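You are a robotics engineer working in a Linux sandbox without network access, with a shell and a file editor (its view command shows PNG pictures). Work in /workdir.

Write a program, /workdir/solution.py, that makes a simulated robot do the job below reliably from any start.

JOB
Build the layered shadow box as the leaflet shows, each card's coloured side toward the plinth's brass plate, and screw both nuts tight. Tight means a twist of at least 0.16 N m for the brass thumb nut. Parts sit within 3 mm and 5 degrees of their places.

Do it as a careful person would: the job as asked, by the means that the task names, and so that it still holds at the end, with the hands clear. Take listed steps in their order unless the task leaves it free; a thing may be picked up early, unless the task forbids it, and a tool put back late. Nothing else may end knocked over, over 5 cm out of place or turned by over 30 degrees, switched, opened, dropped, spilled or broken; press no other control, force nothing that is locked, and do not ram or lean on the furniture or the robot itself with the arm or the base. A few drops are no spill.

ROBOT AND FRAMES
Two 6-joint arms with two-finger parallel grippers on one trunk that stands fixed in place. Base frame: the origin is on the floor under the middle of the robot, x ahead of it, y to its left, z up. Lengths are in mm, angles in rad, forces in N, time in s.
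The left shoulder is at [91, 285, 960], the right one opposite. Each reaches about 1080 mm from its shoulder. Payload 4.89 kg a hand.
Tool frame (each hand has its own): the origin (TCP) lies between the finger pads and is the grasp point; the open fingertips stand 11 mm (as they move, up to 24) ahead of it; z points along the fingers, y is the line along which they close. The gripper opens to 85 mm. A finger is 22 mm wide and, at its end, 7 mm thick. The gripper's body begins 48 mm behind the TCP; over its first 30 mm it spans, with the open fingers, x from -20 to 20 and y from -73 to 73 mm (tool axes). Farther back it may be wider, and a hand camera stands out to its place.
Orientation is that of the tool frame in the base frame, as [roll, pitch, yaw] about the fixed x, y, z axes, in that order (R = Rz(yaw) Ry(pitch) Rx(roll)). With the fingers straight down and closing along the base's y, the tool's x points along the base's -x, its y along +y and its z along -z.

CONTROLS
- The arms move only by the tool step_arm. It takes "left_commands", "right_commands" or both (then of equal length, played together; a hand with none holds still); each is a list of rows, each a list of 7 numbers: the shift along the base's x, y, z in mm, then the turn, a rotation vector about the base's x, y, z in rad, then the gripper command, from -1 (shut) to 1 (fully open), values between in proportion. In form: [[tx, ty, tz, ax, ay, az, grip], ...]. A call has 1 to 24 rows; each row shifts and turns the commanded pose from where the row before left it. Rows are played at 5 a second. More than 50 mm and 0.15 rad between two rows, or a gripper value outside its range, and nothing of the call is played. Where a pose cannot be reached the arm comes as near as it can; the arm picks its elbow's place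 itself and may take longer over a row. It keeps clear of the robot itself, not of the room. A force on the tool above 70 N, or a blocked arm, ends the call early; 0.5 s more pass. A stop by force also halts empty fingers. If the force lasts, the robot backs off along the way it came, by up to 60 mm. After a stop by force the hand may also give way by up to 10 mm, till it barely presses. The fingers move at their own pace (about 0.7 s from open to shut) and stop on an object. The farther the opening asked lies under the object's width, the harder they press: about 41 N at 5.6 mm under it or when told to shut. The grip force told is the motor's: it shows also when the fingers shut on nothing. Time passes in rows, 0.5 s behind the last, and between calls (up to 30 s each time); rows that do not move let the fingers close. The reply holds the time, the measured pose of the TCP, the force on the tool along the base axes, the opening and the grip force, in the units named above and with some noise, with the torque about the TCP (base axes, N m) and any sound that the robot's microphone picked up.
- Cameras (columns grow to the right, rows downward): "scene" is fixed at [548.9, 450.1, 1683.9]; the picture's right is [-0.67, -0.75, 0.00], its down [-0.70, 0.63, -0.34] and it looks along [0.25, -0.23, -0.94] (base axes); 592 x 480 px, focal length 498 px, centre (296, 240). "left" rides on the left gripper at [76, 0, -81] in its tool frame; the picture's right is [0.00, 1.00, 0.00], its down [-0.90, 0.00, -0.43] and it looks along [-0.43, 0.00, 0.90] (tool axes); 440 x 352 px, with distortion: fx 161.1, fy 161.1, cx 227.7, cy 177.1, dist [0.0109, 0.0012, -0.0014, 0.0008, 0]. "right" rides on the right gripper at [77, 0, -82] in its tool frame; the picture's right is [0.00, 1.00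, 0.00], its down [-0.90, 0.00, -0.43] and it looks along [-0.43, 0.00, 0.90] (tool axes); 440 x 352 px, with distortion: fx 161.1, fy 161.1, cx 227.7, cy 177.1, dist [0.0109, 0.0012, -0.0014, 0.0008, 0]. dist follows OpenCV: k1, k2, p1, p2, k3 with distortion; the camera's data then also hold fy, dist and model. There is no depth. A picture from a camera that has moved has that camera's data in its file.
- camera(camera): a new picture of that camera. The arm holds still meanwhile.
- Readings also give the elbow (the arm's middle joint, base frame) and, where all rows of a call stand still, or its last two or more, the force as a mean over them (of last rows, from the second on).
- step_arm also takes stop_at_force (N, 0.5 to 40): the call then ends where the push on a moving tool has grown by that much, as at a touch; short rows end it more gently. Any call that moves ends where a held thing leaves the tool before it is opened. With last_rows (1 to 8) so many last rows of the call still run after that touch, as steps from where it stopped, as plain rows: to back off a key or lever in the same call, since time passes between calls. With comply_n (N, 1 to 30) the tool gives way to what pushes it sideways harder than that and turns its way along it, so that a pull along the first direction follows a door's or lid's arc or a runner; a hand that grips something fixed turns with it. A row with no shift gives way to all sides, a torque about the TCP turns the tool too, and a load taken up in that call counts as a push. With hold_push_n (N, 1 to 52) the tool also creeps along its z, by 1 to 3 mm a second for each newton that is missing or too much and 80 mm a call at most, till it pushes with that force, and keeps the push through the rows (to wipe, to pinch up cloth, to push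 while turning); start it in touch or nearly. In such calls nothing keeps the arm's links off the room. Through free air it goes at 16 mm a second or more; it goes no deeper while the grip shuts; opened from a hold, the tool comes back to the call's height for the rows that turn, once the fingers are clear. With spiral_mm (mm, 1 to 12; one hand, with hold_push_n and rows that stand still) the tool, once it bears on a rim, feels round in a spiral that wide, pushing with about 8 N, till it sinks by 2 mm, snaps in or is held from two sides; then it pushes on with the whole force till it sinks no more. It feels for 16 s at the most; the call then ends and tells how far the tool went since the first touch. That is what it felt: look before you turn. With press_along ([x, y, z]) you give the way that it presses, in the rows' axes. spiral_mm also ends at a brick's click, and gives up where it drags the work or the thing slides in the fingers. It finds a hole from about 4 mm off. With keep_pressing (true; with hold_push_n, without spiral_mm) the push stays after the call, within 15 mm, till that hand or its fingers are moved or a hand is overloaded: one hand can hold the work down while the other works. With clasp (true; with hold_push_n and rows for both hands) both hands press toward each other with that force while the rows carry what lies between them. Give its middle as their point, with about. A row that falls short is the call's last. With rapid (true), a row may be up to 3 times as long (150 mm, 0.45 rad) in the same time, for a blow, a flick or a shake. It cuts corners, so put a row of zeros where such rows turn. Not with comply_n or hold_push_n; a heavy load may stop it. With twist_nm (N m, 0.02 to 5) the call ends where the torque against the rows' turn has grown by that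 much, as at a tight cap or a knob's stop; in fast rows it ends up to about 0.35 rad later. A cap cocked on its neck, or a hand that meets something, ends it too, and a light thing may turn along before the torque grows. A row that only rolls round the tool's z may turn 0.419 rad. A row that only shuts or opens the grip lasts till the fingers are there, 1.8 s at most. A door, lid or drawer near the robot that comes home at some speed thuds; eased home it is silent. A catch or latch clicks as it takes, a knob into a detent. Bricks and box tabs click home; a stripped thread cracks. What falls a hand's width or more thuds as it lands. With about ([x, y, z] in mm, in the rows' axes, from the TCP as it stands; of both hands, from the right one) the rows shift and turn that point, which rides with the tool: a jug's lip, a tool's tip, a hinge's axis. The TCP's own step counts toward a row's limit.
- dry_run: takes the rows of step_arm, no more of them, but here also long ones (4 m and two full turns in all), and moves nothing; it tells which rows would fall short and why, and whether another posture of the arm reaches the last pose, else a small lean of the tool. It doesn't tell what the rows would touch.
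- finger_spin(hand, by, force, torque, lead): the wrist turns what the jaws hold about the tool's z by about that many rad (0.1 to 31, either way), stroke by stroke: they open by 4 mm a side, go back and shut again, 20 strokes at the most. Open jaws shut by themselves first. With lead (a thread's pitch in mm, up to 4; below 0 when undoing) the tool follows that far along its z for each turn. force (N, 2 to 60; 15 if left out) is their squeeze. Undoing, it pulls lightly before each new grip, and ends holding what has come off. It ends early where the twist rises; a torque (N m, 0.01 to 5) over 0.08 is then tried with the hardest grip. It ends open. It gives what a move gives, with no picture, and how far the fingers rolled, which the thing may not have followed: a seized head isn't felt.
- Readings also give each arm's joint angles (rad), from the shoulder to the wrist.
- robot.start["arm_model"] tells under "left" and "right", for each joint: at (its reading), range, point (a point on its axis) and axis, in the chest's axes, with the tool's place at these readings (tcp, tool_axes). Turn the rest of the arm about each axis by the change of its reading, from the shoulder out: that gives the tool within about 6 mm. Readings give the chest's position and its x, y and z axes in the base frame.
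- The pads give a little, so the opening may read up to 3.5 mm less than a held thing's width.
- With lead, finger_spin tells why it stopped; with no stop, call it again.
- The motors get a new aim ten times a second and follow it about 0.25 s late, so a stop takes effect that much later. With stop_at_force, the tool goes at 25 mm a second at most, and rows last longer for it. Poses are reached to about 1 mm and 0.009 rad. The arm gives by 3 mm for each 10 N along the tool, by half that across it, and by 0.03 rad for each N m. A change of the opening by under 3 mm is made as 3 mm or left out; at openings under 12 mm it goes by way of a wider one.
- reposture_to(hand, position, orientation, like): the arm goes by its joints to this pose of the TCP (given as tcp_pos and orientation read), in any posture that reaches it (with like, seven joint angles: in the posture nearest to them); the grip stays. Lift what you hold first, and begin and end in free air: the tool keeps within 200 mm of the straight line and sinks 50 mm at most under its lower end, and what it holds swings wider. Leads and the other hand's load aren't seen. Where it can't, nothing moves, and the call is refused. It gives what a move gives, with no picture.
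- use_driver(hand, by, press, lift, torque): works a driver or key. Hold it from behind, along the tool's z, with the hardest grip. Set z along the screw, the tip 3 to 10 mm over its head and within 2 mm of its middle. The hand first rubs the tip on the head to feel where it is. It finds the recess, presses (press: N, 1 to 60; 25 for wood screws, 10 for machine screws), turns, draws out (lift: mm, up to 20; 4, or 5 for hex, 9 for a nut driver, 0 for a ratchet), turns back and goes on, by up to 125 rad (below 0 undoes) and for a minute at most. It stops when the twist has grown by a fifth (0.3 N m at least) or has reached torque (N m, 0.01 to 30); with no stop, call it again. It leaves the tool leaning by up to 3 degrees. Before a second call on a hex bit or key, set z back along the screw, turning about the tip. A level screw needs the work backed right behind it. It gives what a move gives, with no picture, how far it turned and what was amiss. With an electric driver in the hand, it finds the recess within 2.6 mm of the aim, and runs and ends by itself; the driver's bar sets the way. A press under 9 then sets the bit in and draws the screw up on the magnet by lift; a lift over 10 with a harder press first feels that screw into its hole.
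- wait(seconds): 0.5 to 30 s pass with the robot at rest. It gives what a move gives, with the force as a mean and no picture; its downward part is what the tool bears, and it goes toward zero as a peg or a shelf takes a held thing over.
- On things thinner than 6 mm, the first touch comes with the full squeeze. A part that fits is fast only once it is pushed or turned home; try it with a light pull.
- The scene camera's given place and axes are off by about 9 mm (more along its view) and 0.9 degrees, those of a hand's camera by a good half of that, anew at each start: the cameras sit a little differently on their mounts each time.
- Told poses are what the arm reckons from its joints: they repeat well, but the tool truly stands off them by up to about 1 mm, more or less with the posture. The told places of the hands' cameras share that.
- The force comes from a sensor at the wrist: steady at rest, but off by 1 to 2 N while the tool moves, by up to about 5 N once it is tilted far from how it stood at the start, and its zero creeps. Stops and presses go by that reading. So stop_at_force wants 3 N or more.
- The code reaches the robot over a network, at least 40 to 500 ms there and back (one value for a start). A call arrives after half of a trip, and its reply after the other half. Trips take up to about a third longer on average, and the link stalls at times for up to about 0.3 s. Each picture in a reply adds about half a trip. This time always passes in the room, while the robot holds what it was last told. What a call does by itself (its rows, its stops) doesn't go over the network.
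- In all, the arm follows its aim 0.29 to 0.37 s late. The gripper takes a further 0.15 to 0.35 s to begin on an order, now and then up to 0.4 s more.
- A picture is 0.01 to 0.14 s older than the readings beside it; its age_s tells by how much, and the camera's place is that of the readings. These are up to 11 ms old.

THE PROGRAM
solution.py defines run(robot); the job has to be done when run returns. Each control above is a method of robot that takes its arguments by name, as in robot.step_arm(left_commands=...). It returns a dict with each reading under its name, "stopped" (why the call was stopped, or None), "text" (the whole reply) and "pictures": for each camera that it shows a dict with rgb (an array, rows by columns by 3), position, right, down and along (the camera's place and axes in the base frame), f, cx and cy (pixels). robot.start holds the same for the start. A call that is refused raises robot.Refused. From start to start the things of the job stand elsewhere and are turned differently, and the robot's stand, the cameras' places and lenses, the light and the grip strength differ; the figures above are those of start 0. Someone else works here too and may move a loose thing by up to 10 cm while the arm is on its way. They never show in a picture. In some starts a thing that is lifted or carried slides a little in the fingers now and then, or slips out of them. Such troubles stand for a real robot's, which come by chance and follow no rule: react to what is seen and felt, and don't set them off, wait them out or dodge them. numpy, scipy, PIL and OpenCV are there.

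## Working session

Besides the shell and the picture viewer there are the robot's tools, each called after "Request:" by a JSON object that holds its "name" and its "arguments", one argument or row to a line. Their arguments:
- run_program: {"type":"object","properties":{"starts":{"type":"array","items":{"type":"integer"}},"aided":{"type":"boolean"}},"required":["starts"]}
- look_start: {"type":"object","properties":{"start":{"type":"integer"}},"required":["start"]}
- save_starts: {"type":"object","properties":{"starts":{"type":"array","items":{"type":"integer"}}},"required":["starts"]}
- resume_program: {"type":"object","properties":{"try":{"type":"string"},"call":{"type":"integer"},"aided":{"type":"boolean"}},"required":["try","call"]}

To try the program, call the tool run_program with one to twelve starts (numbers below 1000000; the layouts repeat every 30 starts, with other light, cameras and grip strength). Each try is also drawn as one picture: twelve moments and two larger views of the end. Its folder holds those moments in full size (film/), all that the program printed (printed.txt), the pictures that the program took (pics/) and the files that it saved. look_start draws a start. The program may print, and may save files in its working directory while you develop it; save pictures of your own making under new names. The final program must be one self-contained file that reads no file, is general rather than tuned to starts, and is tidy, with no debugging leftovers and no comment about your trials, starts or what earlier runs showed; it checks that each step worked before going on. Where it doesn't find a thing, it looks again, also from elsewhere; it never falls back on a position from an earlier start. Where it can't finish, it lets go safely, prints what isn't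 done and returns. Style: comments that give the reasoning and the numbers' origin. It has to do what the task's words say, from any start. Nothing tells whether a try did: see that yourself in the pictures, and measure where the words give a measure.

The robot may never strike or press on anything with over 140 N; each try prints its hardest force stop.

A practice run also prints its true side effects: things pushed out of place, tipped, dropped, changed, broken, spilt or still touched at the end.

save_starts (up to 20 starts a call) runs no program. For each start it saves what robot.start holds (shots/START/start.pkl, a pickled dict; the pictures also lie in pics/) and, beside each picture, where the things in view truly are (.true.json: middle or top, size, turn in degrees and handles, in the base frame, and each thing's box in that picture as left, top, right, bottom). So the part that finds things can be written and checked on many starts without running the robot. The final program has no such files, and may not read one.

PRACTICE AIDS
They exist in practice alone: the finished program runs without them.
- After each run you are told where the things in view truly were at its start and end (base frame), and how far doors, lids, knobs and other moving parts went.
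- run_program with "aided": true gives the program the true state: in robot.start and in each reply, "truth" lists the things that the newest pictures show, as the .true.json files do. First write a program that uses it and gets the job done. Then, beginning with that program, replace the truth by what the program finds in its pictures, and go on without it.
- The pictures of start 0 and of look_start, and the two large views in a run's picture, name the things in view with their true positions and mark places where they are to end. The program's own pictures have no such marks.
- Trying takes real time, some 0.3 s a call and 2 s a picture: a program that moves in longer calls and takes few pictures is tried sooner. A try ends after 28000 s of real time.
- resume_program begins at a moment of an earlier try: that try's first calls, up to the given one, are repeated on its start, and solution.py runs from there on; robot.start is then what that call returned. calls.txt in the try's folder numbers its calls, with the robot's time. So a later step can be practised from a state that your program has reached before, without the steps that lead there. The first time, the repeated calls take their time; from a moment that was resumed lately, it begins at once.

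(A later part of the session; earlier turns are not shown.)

```bash
cd /workdir; cat src/b_vision.py
```

```text
# ------------------------------------------------------------------------------- how things look

# Colours as they show when lit from above, as shares of the cream board's colour.
PAINTS = {
    "board": (1.0, 1.0, 1.0), "table": (0.72, 0.57, 0.44), "holder": (0.77, 0.63, 0.51),
    "wall": (0.95, 0.86, 0.72), "walnut": (0.50, 0.40, 0.35), "brass": (0.79, 0.63, 0.29),
    "steel": (0.80, 0.81, 0.87), "paper": (1.05, 1.07, 1.13), "card's back": (0.78, 0.75, 0.75),
    "yellow card": (1.12, 0.99, 0.68), "pink card": (0.97, 0.62, 0.76),
    "purple card": (0.54, 0.41, 0.72), "blue card": (0.34, 0.52, 0.87),
    "green card": (0.27, 0.50, 0.37), "black card": (0.24, 0.25, 0.28),
    "clear pane": (0.88, 0.94, 0.98),
}


def likeness(colours, paints, shade, leeway=0.25):
    """From 0 to 1, how well colours pass for these paints under about this much light."""
    lit = np.maximum((colours * paints).sum(-1) / (paints * paints).sum(-1), 0.01)
    hue = norm(colours - lit[..., None] * paints, axis=-1) / (0.015 + 0.03 * colours.mean(-1))
    return 1 / (1 + hue ** 4 / 4 + (np.log(lit / shade) / leeway) ** 4 / 16)


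class Outline:
    """Points along a thing's edges, each with the two faces that meet there.

    point and tangent are (n, 3). normal and span are (n, 2, 3): for each face, the way out of
    it and the way across it. paint is (n, 2, 3): the thing's colour, and that of its +y side.
    """

    def __init__(self, *arrays):
        self.arrays = arrays
        self.point, self.tangent, self.normal, self.span, self.paint = arrays

    def __getitem__(self, index):
        return Outline(*(array[index] for array in self.arrays))

    def __add__(self, other):
        return Outline(*map(np.concatenate, zip(self.arrays, other.arrays)))

    def top(self):
        return self[self.point[:, 2] == self.point[:, 2].max()]


def prism(corners, bottom, top, paint, rim, step=5.0, hole=False):
    """Outline of an upright prism on corners given anticlockwise; its ends are rim wide."""
    corners = np.c_[corners, np.zeros(len(corners))][::-1 if hole else 1]
    sides = np.roll(corners, -1, 0) - corners
    outward = np.cross(unit(sides), Z)
    rows = []

    def line(start, way, normals, spans):
        count = max(1, round(norm(way) / step))
        rows.extend((start + (k + 0.5) / count * way, unit(way), normals, spans, [PAINTS[paint]] * 2)
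                    for k in range(count))

    for k, (corner, side, out) in enumerate(zip(corners, sides, outward)):
        for level, up in ((top, Z), (bottom, -Z)):
            line(corner + level * Z, side, (up, out), (-rim * out, (bottom - top) * up))
        if np.cross(sides[k - 1], side)[2] > 0:
            line(corner + bottom * Z, (top - bottom) * Z, (outward[k - 1], out), (-sides[k - 1], side))
    return Outline(*map(np.array, zip(*rows)))


def oblong(x0, x1, y0, y1):
    return [(x0, y0), (x1, y0), (x1, y1), (x0, y1)]


def circle(radius, x=0.0, count=8):
    angles = np.arange(count) * 2 * np.pi / count
    return np.c_[x + radius * np.cos(angles), radius * np.sin(angles)]


def wall_outline():
    """Of the grooves, only their flared mouths in the top are seen from all sides."""
    teeth = [(x, y + aside) for y in GROOVE_PITCH * np.arange(-3, 4)
             for x, aside in ((10, -4), (4, -4), (4, 4), (10, 4))]
    comb = prism([(-10, 56), (-10, -56), (10, -56), *teeth, (10, 56)], 0, WALL_HEIGHT, "wall", 14)
    block = prism(oblong(-10, 10, -56, 56), 0, WALL_HEIGHT, "wall", 14, 7)
    bore = prism(circle(3.5, -3), 0, WALL_HEIGHT, "wall", 7, hole=True)
    return block[block.point[:, 2] < WALL_HEIGHT] + comb.top() + bore.top()


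def nut_outline():
    """Shiny brass shows no creases, so the nut is known by its contour and its dark hole."""
    head = prism(circle(12, count=16), 5, NUT_HEIGHT, "brass", 9)
    collar = prism(circle(6), 0, 5, "brass", 3)
    collar = collar[collar.point[:, 2] < 5]
    # The head hides the collar from above, as if the collar's side faced well downward.
    collar.normal[:] = unit(collar.normal - Z)
    outline = head + collar
    outline.span[:] = 2 * unit(outline.span)
    mouths = prism(circle(3), 0, NUT_HEIGHT, "brass", 3, hole=True)
    mouths = mouths[mouths.normal[:, 0, 2] != 0]
    mouths.normal[:, 1] = mouths.span[:, 1] = 0
    return outline + mouths


def card_outline(name):
    """The rim and the front are coloured; the bars around a window are 10 mm wide."""
    card = prism(oblong(-62, 62, -1.5, 1.5), 0, CARD_HEIGHT, name, 3)
    card.span *= np.minimum(1, 10 / norm(card.span, axis=2, keepdims=True))
    if name != "clear pane":
        card.paint[:, 1] = PAINTS["card's back"]
    return card


OUTLINES = {
    "board": prism(oblong(-180, 180, -255, 255), -99, 0, "board", 50, 12).top(),
    "table": prism(oblong(-200, 400, -280, 340), -99, 0, "table", 20, 15).top(),
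    "leaflet": prism(oblong(0, 297, -210, 210), -99, 0, "paper", 8, 15).top(),
    "holder": prism(oblong(-44, 44, -10, 10), 0, 14, "holder", 8, 8).top(),
    "pin": prism(circle(2.5, 0, 4), 0, 20, "holder", 2, 10),
    "plinth": (prism(oblong(-88, 88, -62, 62), 0, PLINTH_TOP, "walnut", 50)
               + prism(circle(2.5, -ROD_X, 4), PLINTH_TOP, ROD_TOP, "steel", 2, 20)
               + prism(circle(2.5, ROD_X, 4), PLINTH_TOP, ROD_TOP, "steel", 2, 20)),
    "wall": wall_outline(),
    "roof": (prism(oblong(-88, 88, -62, 62), 0, ROOF_THICKNESS, "walnut", 14)
             + prism(oblong(-50, 50, 9, 48), 0, ROOF_THICKNESS, "walnut", 14, hole=True)
             + prism(oblong(-50, 50, -48, -9), 0, ROOF_THICKNESS, "walnut", 14, hole=True)),
    "nut": nut_outline(),
    **{name: card_outline(name) for name in LAYERS},
}


# ------------------------------------------------------------------------------- pictures


class Camera:
    """What all pictures of one camera share: how it truly sits, and its colour cast."""

    def __init__(self):
        self.pose = np.eye(4)       # in the frame of the camera as it is told
        self.white = np.array([0.68, 0.65, 0.58])       # the board's colour in its pictures


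# Points on edges in a picture: the index of the pose, the place in the camera's frame, how many
# pixels a step along each camera axis moves the point inward across its edge, how many pixels
# wide the face inside is, and that face's paint and share of light.
Edges = collections.namedtuple("Edges", "pose seen pull width paint shade")


class View:
    """One picture, freed of lens distortion, with the boxes of what the arms put in its way."""

    def __init__(self, picture, camera, blinds):
        self.camera, self.blinds = camera, blinds
        self.known = self.depth = None      # the last boxes asked about, and depths found for them
        self.told = frame(picture["position"], picture["along"], picture["right"])
        self.focal, self.middle = picture["f"], np.array([picture["cx"], picture["cy"]])
        self.size = np.array(picture["rgb"].shape[1::-1])
        lens, ideal = (np.array([[self.focal, 0, picture["cx"]], [0, fy, picture["cy"]], [0, 0, 1]])
                       for fy in (picture["fy"], self.focal))
        maps = cv2.initUndistortRectifyMap(lens, np.array(picture["dist"], float), None, ideal,
                                           tuple(self.size), cv2.CV_32FC1)
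        # Blur spreads light, so edges stay in place only once the picture's gamma is undone.
        light = (picture["rgb"].astype(np.float32) / 255) ** 2.2
        self.light = cv2.remap(light, *maps, cv2.INTER_CUBIC).clip(0, 1)
        self.smooth = cv2.GaussianBlur(self.light ** (1 / 2.2), (0, 0), 0.6)

    @property
    def pose(self):
        return self.told @ self.camera.pose

    def project(self, seen):
        """Pixels of points given in the camera's frame."""
        return self.middle + self.focal * seen[..., :2] / np.maximum(seen[..., 2:], 1.0)

    def colours(self, pixels):
        pixels = np.clip(np.rint(pixels).astype(int), 0, self.size - 1)
        return self.smooth[pixels[..., 1], pixels[..., 0]] / self.camera.white

    def shows(self, seen, blinds):
        """Which of these points are in the picture and behind none of the boxes."""
        pixels = self.project(seen)
        inside = (seen[:, 2] > 25) & ((pixels > 15) & (pixels < self.size - 15)).all(1)
        if blinds is not self.known:
            self.known, self.depth = blinds, np.zeros(self.size.prod())
        cells = (np.rint(pixels[inside] / 1.5) @ (1, self.size[0])).astype(int)
        new = np.unique(cells[self.depth[cells] == 0])
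        rays = (1.5 * np.c_[new % self.size[0], new // self.size[0]] - self.middle) / self.focal
        boxes = Boxes.join([self.blinds, blinds])
        boxes.half += 1.0
        self.depth[new] = boxes.hit(self.pose[:3, 3], np.c_[rays, 0 * new + 1] @ self.pose[:3, :3].T)
        inside[inside] = self.depth[cells] > seen[inside, 2] - 7
        return inside

    def edges(self, outline, poses, blinds):
        """The outline's points that make clear edges in this picture, for an array of poses."""
        rel = inv(self.pose) @ poses
        sight = outline.point - inv(rel)[:, None, :3, 3]
        facing = np.einsum("nki,hni->hnk", outline.normal, sight) < 0
        pose, point = np.nonzero(facing.any(2))
        sight, facing, spin = sight[pose, point], facing[pose, point], rel[pose, :3, :3]
        plane = np.cross(sight, outline.tangent[point])
        seen, pull = (np.einsum("pij,pj->pi", spin, v) for v in (sight, plane))
        scale = self.focal / np.maximum(seen[:, 2:] * norm(pull[:, :2], axis=1, keepdims=True), 1e-6)
        wide = np.einsum("pki,pi->pk", outline.span[point], plane * scale)
        # An edge must not point at the camera, and a crease is blurred into the next edge
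        # unless both its faces are some pixels wide.
        good = norm(plane, axis=1) > 0.25 * norm(sight, axis=1)
        good &= ~facing.all(1) | (abs(wide).min(1) > 3.5)
        good[good] = self.shows(seen[good], blinds)
        pose, point, seen, pull, wide, facing = (a[good] for a in (pose, point, seen, pull * scale, wide, facing))
        # The colour is judged on the wider face; past a narrow one lies the hidden one's opposite.
        face = np.arange(len(pose)), np.argmax(np.minimum(abs(wide), 4) + 0.1 * facing, axis=1)
        normal = outline.normal[point][face] * np.where(facing[face], 1, -1)[:, None]
        # The light comes from above: an upright face gets 0.62 of what a level one gets.
        shade = 0.62 + 0.38 * (normal * poses[pose, 2, :3]).sum(1).clip(0, 1)
        return Edges(pose, seen, pull * np.sign(wide[face])[:, None], abs(wide[face]),
                     outline.paint[point, (normal[:, 1] > 0.5).astype(int)], shade)

    def beside(self, edges, reach):
        """The colours up to reach pixels inside, and that far outside, each edge."""
        pixels, inward = self.project(edges.seen), unit(edges.pull[:, :2])
        return (self.colours(pixels + np.minimum(edges.width / 2, reach)[:, None] * inward),
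                self.colours(pixels - reach * inward))

    def offsets(self, edges, reach):
        """How many pixels inward of each point the picture's edge lies, and from 0 to 1 how
        clear that edge is. Of the edges within reach, one with the right colour inside wins."""
        steps = np.arange(-reach - 1, reach + 1.1, 0.5)
        inward = unit(edges.pull[:, None, :2])
        line = self.project(edges.seen)[:, None] + steps[:, None] * inward
        profile = sum(cv2.remap(self.light, (line + k * inward[..., ::-1] * (1, -1)).astype(np.float32),
                                None, cv2.INTER_CUBIC) for k in (-1, 0, 1)) / 3
        slope = norm(profile[:, 2:] - profile[:, :-2], axis=2)
        before, here, after = slope[:, :-2], slope[:, 1:-1], slope[:, 2:]
        places = steps[2:-2] + 0.25 * (before - after) / np.minimum(before + after - 2 * here, -1e-9)
        contrast = np.where((here >= before) & (here >= after), here, 0.0)
        contrast /= np.sqrt(profile[:, 2:-2].mean(2).clip(0.01))    # grain makes about 0.03
        inside = self.colours(line[:, 2:-2] + np.minimum(edges.width / 2, 2)[:, None, None] * inward)
        match = 0.2 + 0.8 * likeness(inside, edges.paint[:, None], edges.shade[:, None])
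        best = np.argmax(np.sqrt(contrast) * match * np.exp(-0.5 * (steps[2:-2] / reach) ** 2), axis=1)
        best = np.arange(len(best)), best
        return places[best].clip(-reach - 1, reach + 1), match[best] * (contrast[best] / 0.15 - 0.2).clip(0, 1)


# ------------------------------------------------------------------------------- matching


def evidence(views, outline, poses, blinds, reach=2.0):
    """For each pose, the sum of what speaks for it, and the number of points in sight.

    A point counts 1 if the colour inside it is right and differs from that outside it.
    """
    total, count = np.zeros((2, len(poses)))
    for view in views:
        edges = view.edges(outline, poses, blinds)
        inside, outside = view.beside(edges, reach)
        match = likeness(inside, edges.paint, edges.shade)
        edge = np.clip(norm(inside - outside, axis=1) / 0.15, 0, 1)
        total += np.bincount(edges.pose, 0.15 * match + 0.1 * edge + 0.75 * match * edge, len(poses))
        count += np.bincount(edges.pose, minlength=len(poses))
    return total, count


def merit_of(views, outline, poses, blinds, reach=2.0):
    """Evidence beyond what chance gives, so that more points in sight are no gain as such."""
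    total, count = evidence(views, outline, poses, blinds, reach)
    return total - 0.25 * count


def nudge(twist):
    """Poses for shifts along, and turns about, a frame's own axes."""
    return shift(twist[..., :3]) @ turn(twist[..., 3:])


def climb(rate, poses, slack, middle, dice):
    """Improve each pose by random steps about this middle, first as large as the slack and
    then ever smaller, while rate(poses, reach) looks ever more closely. Best first."""
    for size in (1.0, 0.8, 0.6, 0.45, 0.3, 0.2, 0.15, 0.1):
        twists = size * dice.normal(size=(len(poses), max(24, 300 // len(poses)), 6)) * slack
        twists *= dice.random(twists.shape) < 0.6
        twists[:, 0] = 0
        steps = nudge(twists.reshape(-1, 6)).reshape(len(poses), -1, 4, 4)
        tries = poses[:, None] @ shift(middle) @ steps @ shift(-middle)
        merit = rate(tries.reshape(-1, 4, 4), 2 + 0.3 * size * max(slack[:3])).reshape(len(poses), -1)
        poses = tries[np.arange(len(poses)), merit.argmax(1)]
    return poses[np.argsort(-merit.max(1))]


def lever(points, pull):
    """How far small shifts and turns of a frame move points in it across their edges."""
    return np.hstack([pull, np.radians(np.cross(points, pull))])


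def fit(views, things, loose, scenery, reaches=(3, 2, 1.5, 1.5)):
    """Move cameras and things until the things' edges lie on the pictures' edges.

    loose maps each tuple of cameras or things that may move as one to its slack: how far it is
    likely to be off along and about the first one's axes. scenery is all that may be in the
    way. Each round of weighted least squares looks for edges within its reach, in pixels.
    """
    slack = np.concatenate([np.array(amounts, float) for amounts in loose.values()])
    begun = {member: member.pose for group in loose for member in group}
    state = np.zeros(len(slack))
    for reach in reaches:
        parts = []
        for view, thing in itertools.product(views, things):
            blinds = Boxes.join([other.boxes for other in scenery if other is not thing])
            edges = view.edges(OUTLINES[thing.name], thing.pose[None], blinds)
            seen, pull = edges.seen, edges.pull
            rows = np.zeros((len(seen), len(loose), 6))
            for k, group in enumerate(loose):
                if view.camera in group:
                    rows[:, k] = -lever(seen, pull)
                elif thing in group:
                    back = inv(group[0].pose) @ view.pose
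                    rows[:, k] = lever(carry(back, seen), pull @ back[:3, :3].T)
            if len(seen):
                parts.append((rows.reshape(len(seen), -1) * slack, *view.offsets(edges, reach)))
        if not parts:
            return
        matrix, offsets, clearness = map(np.concatenate, zip(*parts))
        step = np.zeros(len(state))
        for _ in range(6):
            miss = (offsets - matrix @ step) / (0.25 * reach)
            weight = clearness / (1 + miss ** 2)
            normal = matrix.T @ (weight[:, None] * matrix) + np.eye(len(state))
            step = np.linalg.solve(normal, matrix.T @ (weight * offsets) - state)
        state += step
        for member, pose in begun.items():
            member.pose = pose
        for group, twist in zip(loose, (state * slack).reshape(-1, 6)):
            move = begun[group[0]] @ nudge(twist) @ inv(begun[group[0]])
            for member in group:
                member.pose = move @ member.pose
```

```bash
cd /workdir; cat src/b_sight.py
```

```text
# ------------------------------------------------------------------------------- looking

# A hand's camera in the tool's frame, and how far it may sit off that (mm and degrees).
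CAMERA = shift(76, 0, -81) @ frame(np.zeros(3), (-0.431, 0, 0.902), Y)
MOUNT_SLACK = np.array([5, 5, 10, 0.6, 0.6, 0.6])

# What belongs to the board, in the board's frame: the cards' holders and the walls' pins.
HOLDERS = [(-70, 182), (0, 182), (70, 182), (140, 182), (5, -182), (72, -182), (140, -182)]
PINS = [(-68, -182), (-134, -182)]

# Eye, target and the picture's upward direction for a first round over the board, in its
# frame. They look in from three sides, which is what tells how the camera sits.
ROUND = [((-220, 110, 270), (20, 170, 40), -X), ((-20, 60, 300), (30, 200, 0), Y),
         ((-200, 0, 230), (60, 0, 10), -X), ((-20, -40, 300), (0, -190, 0), -Y),
         ((-220, -120, 270), (0, -170, 40), -X)]

STANDING = np.array([1, 1, 0, 0, 0, 0.6])       # the ways a thing can move, in mm and degrees
LOOSE = np.array([1, 1, 1, 0.8, 0.8, 0.8])
HALF_TURNS = turn(np.vstack([0 * X, X, Y, Z]), 180)

BORNE_OUT = 0.33        # share of an outline that pictures must bear out; chance gives up to 0.2


def aim(eye, target, up, above=15):
    """The tool pose that shows the target so many degrees over the picture's middle, where
    the fingers do not cover it."""
    ahead = unit(np.asarray(target, float) - eye)
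    return frame(eye, ahead, np.cross(ahead, up)) @ turn(X, -above) @ inv(CAMERA)


def distinct(poses, middle):
    """The first of the poses for each place, to 15 mm, and each rough direction."""
    keys = np.c_[(poses @ shift(middle))[:, :3, 3] / 15, 1.5 * abs(poses[:, :3, 1])]
    return poses[np.sort(np.unique(np.rint(keys), axis=0, return_index=True)[1])]


class Sight:
    """Finds the things in the hands' pictures and keeps the world's poses up to date."""

    def __init__(self, world):
        self.world = world
        self.cameras = {"left": Camera(), "right": Camera()}
        self.dice = np.random.default_rng(0)

    # -- taking pictures

    def look(self, hand="left"):
        world = self.world
        picture = world.robot.camera(camera=hand)["pictures"][hand]
        arms = Boxes.join([world.left.boxes(), world.right.boxes()])
        return View(picture, self.cameras[hand], Boxes(arms.frames[0], arms.half))

    def look_from(self, pose):
        arm = self.world.left
        arm.travel(pose, None if arm.load else 0.0)
        return self.look()

    def look_at(self, points, blinds, nearest, earlier):
        """A picture from a free place that has most of these points in sight, is close to
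        them, and is on another side than those of the earlier pictures."""
        arm, target = self.world.left, points.mean(0)
        around, steep, far = np.array(list(itertools.product(
            range(0, 360, 30), (15, 35, 55), nearest * np.array([1, 1.3, 1.65, 2.1])))).T
        ways = (turn(Z, around) @ turn(Y, steep))[:, :3, 2]
        eyes = target + far[:, None] * ways
        shown = np.array([(blinds.hit(eye, points - eye) > 0.98).mean() for eye in eyes])
        before = np.array([0 * Z] + [unit(view.pose[:3, 3] - target) for view in earlier])
        merit = shown * (0.15 + norm(ways[:, None] - before, axis=2).min(1).clip(0, 0.8)) / np.sqrt(far)
        ups = turn(Z, np.arange(5, 360, 45))[:, :3, 0]
        poses = np.array([aim(eye, target, up, 22) for eye in eyes for up in ups])
        effort = norm(poses[:, :3, :3] - arm.pose[:3, :3], axis=(1, 2))
        merit = np.repeat(merit, len(ups)) * (1 - 0.07 * effort) * (arm.spare(poses) > 3)
        best = np.argsort(-merit)[:min(300, np.count_nonzero(merit))]
        free = arm.boxes(poses[best], 20.0).gap(self.world.obstacles(arm, arm.load)) > 15
        for pose in poses[best[free]][:8]:
            with contextlib.suppress(NoWay):
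                return [self.look_from(pose)]
        return []

    def look_closely(self, thing):
        """Two pictures of the thing from different sides."""
        points, views = carry(thing.pose, OUTLINES[thing.name].point[::3]), []
        for _ in range(2):
            views += self.look_at(points + Z, self.blinds(thing), 140 if thing.kind == "nut" else 210, views)
        return views

    # -- matching one thing

    def blinds(self, *without):
        """The boxes of all things but these and what is built on them."""
        gone = [part for thing in without for part in self.world.family(thing)]
        return Boxes.join([thing.boxes for thing in self.world.things if thing not in gone])

    def support(self, things, views):
        """The share of these things' outlines in sight that the pictures bear out."""
        total, count = np.sum([evidence(
            views, OUTLINES[thing.name], thing.pose[None],
            Boxes.join([other.boxes for other in self.world.things if other is not thing]))
            for thing in things], axis=0)[:, 0]
        return total / max(count, 12)

    def rater(self, thing, views, thinning=1, resting=False):
        """A function that rates poses of the thing. One that is resting has to touch something
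        and must not sink into anything."""
        outline, blinds = OUTLINES[thing.name][::thinning], self.blinds(thing)

        def rate(poses, reach):
            merit = merit_of(views, outline, poses, blinds, reach)
            if resting:
                points = outline.point @ poses[:, :3, :3].transpose(0, 2, 1) + poses[:, None, :3, 3]
                gap = blinds.distance(points.reshape(-1, 3)).reshape(len(poses), -1).min(1)
                merit -= 0.5 * abs(merit) * np.clip((abs(gap) - 0.7 * reach) / (2 * reach), 0, 1)
            return merit

        return rate

    def refine(self, thing, views, slack, poses=None, resting=False):
        """Match the thing to the pictures near its pose, or near the best of these poses."""
        poses = thing.pose[None] if poses is None else poses
        rate = self.rater(thing, views, 1, resting)
        self.world.put(thing, climb(rate, poses, slack, thing.middle, self.dice)[0])
        family = self.world.family(thing)
        fit(views, family, {tuple(family): slack}, self.world.things, (2, 1.5, 1.5))

    def rough_poses(self, thing, views, upright):
        """Some quite different poses that put the thing where the views agree on its colour.

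        Each 5 mm cell over the table gets the share of views that show the colour there. A
        pose is good if cells just inside its edges have a high share and those outside a low one.
        """
        outline, blinds, dice = OUTLINES[thing.name], self.blinds(thing), self.dice
        shape = np.array([124, 128, 36])
        corner = self.world.one("table").place + (-210, -290, 0)
        cells = corner + 5.0 * np.indices(shape).reshape(3, -1).T
        votes, seen_by = np.zeros((2, len(cells)))
        for view in views:
            seen = carry(inv(view.pose), cells)
            shown = view.shows(seen, blinds)
            votes[shown] += likeness(view.colours(view.project(seen[shown])), outline.paint[0, 0], 0.8)
            seen_by += shown
        share = votes / (seen_by + 0.7)
        spans = outline.span.reshape(-1, 3)
        odds = norm(spans, axis=1).clip(0, 10)
        some = dice.choice(len(spans), 70, p=odds / odds.sum())
        probes = np.vstack([outline.point[some // 2] + way * unit(spans[some]) for way in (4, -7)])

        def rate(poses, _):
            points = probes @ poses[:, :3, :3].transpose(0, 2, 1) + (poses[:, None, :3, 3] - corner)
            index = np.clip(np.rint(points / 5).astype(int), 0, shape - 1)
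            values = share.reshape(shape)[index[..., 0], index[..., 1], index[..., 2]]
            return values[:, :70].sum(1) - 0.6 * values[:, 70:].sum(1)

        count = 40000
        poses = turn(Z, dice.uniform(0, 360, count))
        if not upright:
            lean = np.where(dice.random(count) < 0.5, 90 * dice.integers(0, 4, count),
                            dice.uniform(0, 360, count))
            poses = poses @ turn(X, lean) @ turn(np.eye(3)[dice.integers(0, 3, count)],
                                                 90 * dice.integers(0, 4, count))
        # What lies loose has something under it, which rules out most of the cells.
        odds = share ** 4 * (abs(blinds.distance(cells)) < (20 if thing.kind == "nut" else 130)) + 1e-9
        anchors = np.einsum("nij,nj->ni", poses[:, :3, :3], dice.choice(probes[:70], count))
        poses[:, :3, 3] = dice.choice(cells, count, p=odds / odds.sum()) - anchors
        if upright:
            poses[:, 2, 3] = self.world.one("board").place[2]
        poses = distinct(poses[np.argsort(-rate(poses, 0))[:3000]], thing.middle)[:200]
        size = 3 if thing.kind == "nut" else 12
        poses = climb(rate, poses, size * (STANDING if upright else LOOSE), thing.middle, dice)
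        return distinct(poses[SOLIDS[thing.kind].at(poses).gap(blinds, 0.0) > -15], thing.middle)[:16]

    def match(self, thing, views, poses, upright):
        """Match the thing from these rough poses; returns whether the pictures bear it out.

        The best matches are compared with their half turns, which look much alike.
        """
        if not len(poses):
            return False
        slack = 8 * STANDING if upright else (4, 4, 4, 25, 25, 0) if thing.kind == "nut" else 8 * LOOSE
        rate = self.rater(thing, views, 1 + len(OUTLINES[thing.name].point) // 100, not upright)
        best = climb(rate, poses, np.array(slack), thing.middle, self.dice)[:2, None]
        turns = shift(thing.middle) @ (HALF_TURNS[::3] if upright else HALF_TURNS) @ shift(-thing.middle)
        self.refine(thing, views, np.divide(slack, 3), (best @ turns).reshape(-1, 4, 4), not upright)
        if not upright:
            self.set_level(thing, views)
        return (self.support([thing], views) > BORNE_OUT
                and thing.boxes.gap(self.blinds(thing), 0.0)[0] > -8)

    def set_level(self, thing, views):
        """A thing that nearly stands on the board or the table does stand on it."""
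        board = self.world.one("board")
        on_board = (abs(carry(inv(board.pose), thing.place)[:2]) < SOLIDS["board"].half[0, :2]).all()
        floor = (board if on_board else self.world.one("table")).place[2]
        if tilt_of(thing.pose) < (10 if thing.kind == "nut" else 2) and abs(thing.place[2] - floor) < 4:
            middle = carry(thing.pose, thing.middle)
            thing.pose = frame((*middle[:2], floor), Z, thing.pose[:3, 0])
            fit(views, [thing], {(thing,): 3 * STANDING}, self.world.things, (2, 1.5))

    def match_closely(self, thing, upright):
        """Take close pictures of a thing whose pose is roughly known, and match it to them."""
        views = self.look_closely(thing)
        poses = thing.pose[None]
        if thing.kind == "nut":
            stances = turn(Z, self.dice.uniform(0, 360, 16)) @ turn(X, np.repeat((0, 40, 90, 90, 180), (1, 4, 5, 5, 1)))
            poses = shift(carry(thing.pose, thing.middle)) @ stances @ shift(-thing.middle)
        return self.match(thing, views, poses, upright)

    def hunt(self, thing, views, upright):
        """Search these pictures for the thing, and then more of them, each of the place nearest
        to its last one that has not been seen from two sides yet."""
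        world = self.world
        grid = np.array(list(itertools.product(range(-190, 400, 20), range(-270, 340, 20), [18])))
        spots = carry(world.one("table").pose, grid)
        spots = spots[self.blinds(thing).distance(spots) > 8]
        last, views = thing.pose, list(views)
        for _ in range(10):
            if len(views) > 1 and self.match(thing, views, self.rough_poses(thing, views, upright), upright):
                if self.match_closely(thing, upright):
                    return
            world.put(thing, last)
            blinds = self.blinds(thing)
            looks = sum((view.shows(carry(inv(view.pose), spots), blinds) for view in views), 0 * spots[:, 0])
            open_spots = spots[looks < 2]
            if not len(open_spots):
                views, open_spots = [], spots
            apart = norm(open_spots[:, None] - open_spots, axis=2) < 100
            focus = np.argmax(np.sqrt(apart.sum(1)) / (100 + norm(open_spots - thing.place, axis=1)))
            views += self.look_at(open_spots[apart[focus]], blinds, 220, views[-2:])
            spots = spots[norm(spots - open_spots[focus], axis=1) > 30]
        raise GiveUp(f"the {thing.name} is nowhere to be seen")

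    # -- the first look round

    def find_board(self, view):
        """The board lies on a table about 740 high, somewhere before the left arm. What stands
        on it is not known yet and hides much of its edge, so the table's edge is matched too."""
        world = self.world
        world.things = []
        outline = OUTLINES["board"] + OUTLINES["table"]
        outline.point[len(OUTLINES["board"].point):, 2] -= BOARD_THICKNESS
        nothing = self.blinds()

        def rate(poses, reach):
            return evidence([view], outline, poses, nothing, reach)[0]

        x, y, yaw = self.dice.uniform((650, 50, -20), (950, 500, 20), (4000, 3)).T
        poses = shift(x, y, 740 + BOARD_THICKNESS) @ turn(Z, yaw)
        poses = poses[np.argsort(-rate(poses, 8.0))[:20]]
        board = climb(rate, poses, np.array([20, 20, 0, 0, 0, 3]), 0 * Z, self.dice)[0]
        holders = [board @ shift(x, y, 0) @ turn(Z, 90) for x, y in HOLDERS]
        world.things = [
            Thing("board", "board", board), Thing("table", "table", board @ shift(-BOARD_THICKNESS * Z)),
            Thing("leaflet", "leaflet", board @ shift(188.5, 0, -BOARD_THICKNESS) @ turn(Y, -60)),
            *(Thing("holder", "holder", pose) for pose in holders),
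            *(Thing("pin", "pin", board @ shift(x, y, 0)) for x, y in PINS),
            *(Thing(name, "card", pose) for name, pose in zip(LAYERS, holders))]
        return self.support([world.one("board")], [view]) > 0.25

    def balance(self, views):
        """Take the camera's colour cast and brightness from the lit parts of the board."""
        board = self.world.one("board")
        blinds = self.blinds(board)
        colours = [view.beside(view.edges(OUTLINES["board"], board.pose[None], blinds), 6)[0] for view in views]
        views[0].camera.white = views[0].camera.white * np.percentile(np.vstack(colours), 65, axis=0)

    def adjust(self, views, things, reaches):
        """Fit the camera's seat and these things to the pictures, all together."""
        world = self.world
        loose = {(views[0].camera,): MOUNT_SLACK,
                 (world.one("board"), *world.all("holder"), *world.all("pin"), *world.all("card")): 8 * STANDING,
                 (world.one("table"), world.one("leaflet")): 8 * STANDING}
        for thing in things:
            if thing.kind in ("plinth", "roof", "wall", "card"):
                loose[thing,] = (4, 0, 0, 0, 0, 0) if thing.kind == "card" else 4 * STANDING
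        fit(views, things, loose, world.things, reaches)

    def calibrate(self):
        """Find the board and how the left camera sits; returns the pictures taken for it."""
        world, camera = self.world, self.cameras["left"]
        for y in (300, 180, 380):
            views = [self.look_from(aim(np.array([570.0, y, 1160]), (800, y, 750), -X))]
            if not self.find_board(views[0]):
                continue
            board = world.one("board").pose
            views += [self.look_from(aim(carry(board, eye), carry(board, target), up))
                      for eye, target, up in ROUND]
            # A fit that took wrong edges for the board's is begun anew from another guess.
            for _ in range(6):
                self.balance(views[:1])
                self.adjust(views, world.things[:3], (12, 10, 8, 6, 4, 3))
                self.balance(views)
                if self.support(world.things[:1], views) > 0.6:
                    return views
                camera.pose = nudge(MOUNT_SLACK * self.dice.normal(size=6))
                self.find_board(views[0])
        raise GiveUp("the board is not in sight")

    def sort_cards(self, views):
        """Tell which card stands in which holder, and which way it faces."""
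        cards = self.world.all("card")
        poses = np.array([[card.pose @ half @ shift(along * X) for half in HALF_TURNS[::3]
                           for along in range(-12, 13, 4)] for card in cards])
        merit = np.array([[merit_of(views, OUTLINES[name], row, blinds) for name in LAYERS]
                          for row, blinds in zip(poses, map(self.blinds, cards))])
        for slot, layer in zip(*linear_sum_assignment(-merit.max(2))):
            cards[layer].pose = poses[slot, merit[slot, layer].argmax()]

    def face_plinth(self, views):
        """Turn the plinth's frame so that its -y face is the one with the brass plate."""
        plinth = self.world.one("plinth")
        plate = np.array([(x, -63, z) for x in range(-28, 29, 4) for z in (8, 12)])
        blinds, views = self.blinds(plinth), list(views)
        for attempt in range(5):
            votes = 0.0
            for view, (sign, half) in itertools.product(views, zip((1, -1), HALF_TURNS[::3])):
                seen = carry(inv(view.pose) @ plinth.pose @ half, plate)
                squarely = unit(carry(inv(plinth.pose @ half), view.pose[:3, 3]) - plate[0])[1] < -0.4
                colours = view.colours(view.project(seen[view.shows(seen, blinds) & squarely]))
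                # Blue over green is about 0.5 in brass and 0.85 in walnut.
                votes += sign * np.clip((0.72 - colours[:, 2] / colours[:, 1]) / 0.1, -1, 1).sum()
            if abs(votes) > 15:
                plinth.pose = plinth.pose @ HALF_TURNS[0 if votes > 0 else 3]
                return
            points = carry(plinth.pose @ HALF_TURNS[3 * (attempt % 2)], plate - 2 * Y)
            views += self.look_at(points, self.blinds(), 200, views[-1:])
        raise GiveUp("the plinth's brass plate is not in sight")

    def survey(self):
        """Find everything. Each thing found tells what hides what, so the large ones go first."""
        world = self.world
        views = self.calibrate()
        self.sort_cards(views)
        middle = world.one("board").pose
        for kind in ("roof", "plinth", "wall", "wall"):
            thing = Thing(kind, kind, middle)
            if not self.match(thing, views, self.rough_poses(thing, views, True), True):
                self.hunt(thing, views, True)
            world.things.append(thing)
        self.adjust(views, world.things, (3, 2, 1.5, 1.5))
        self.face_plinth(views)
        for _ in range(2):
            nut = Thing("nut", "nut", middle)
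            self.hunt(nut, views, False)
            world.things.append(nut)
```

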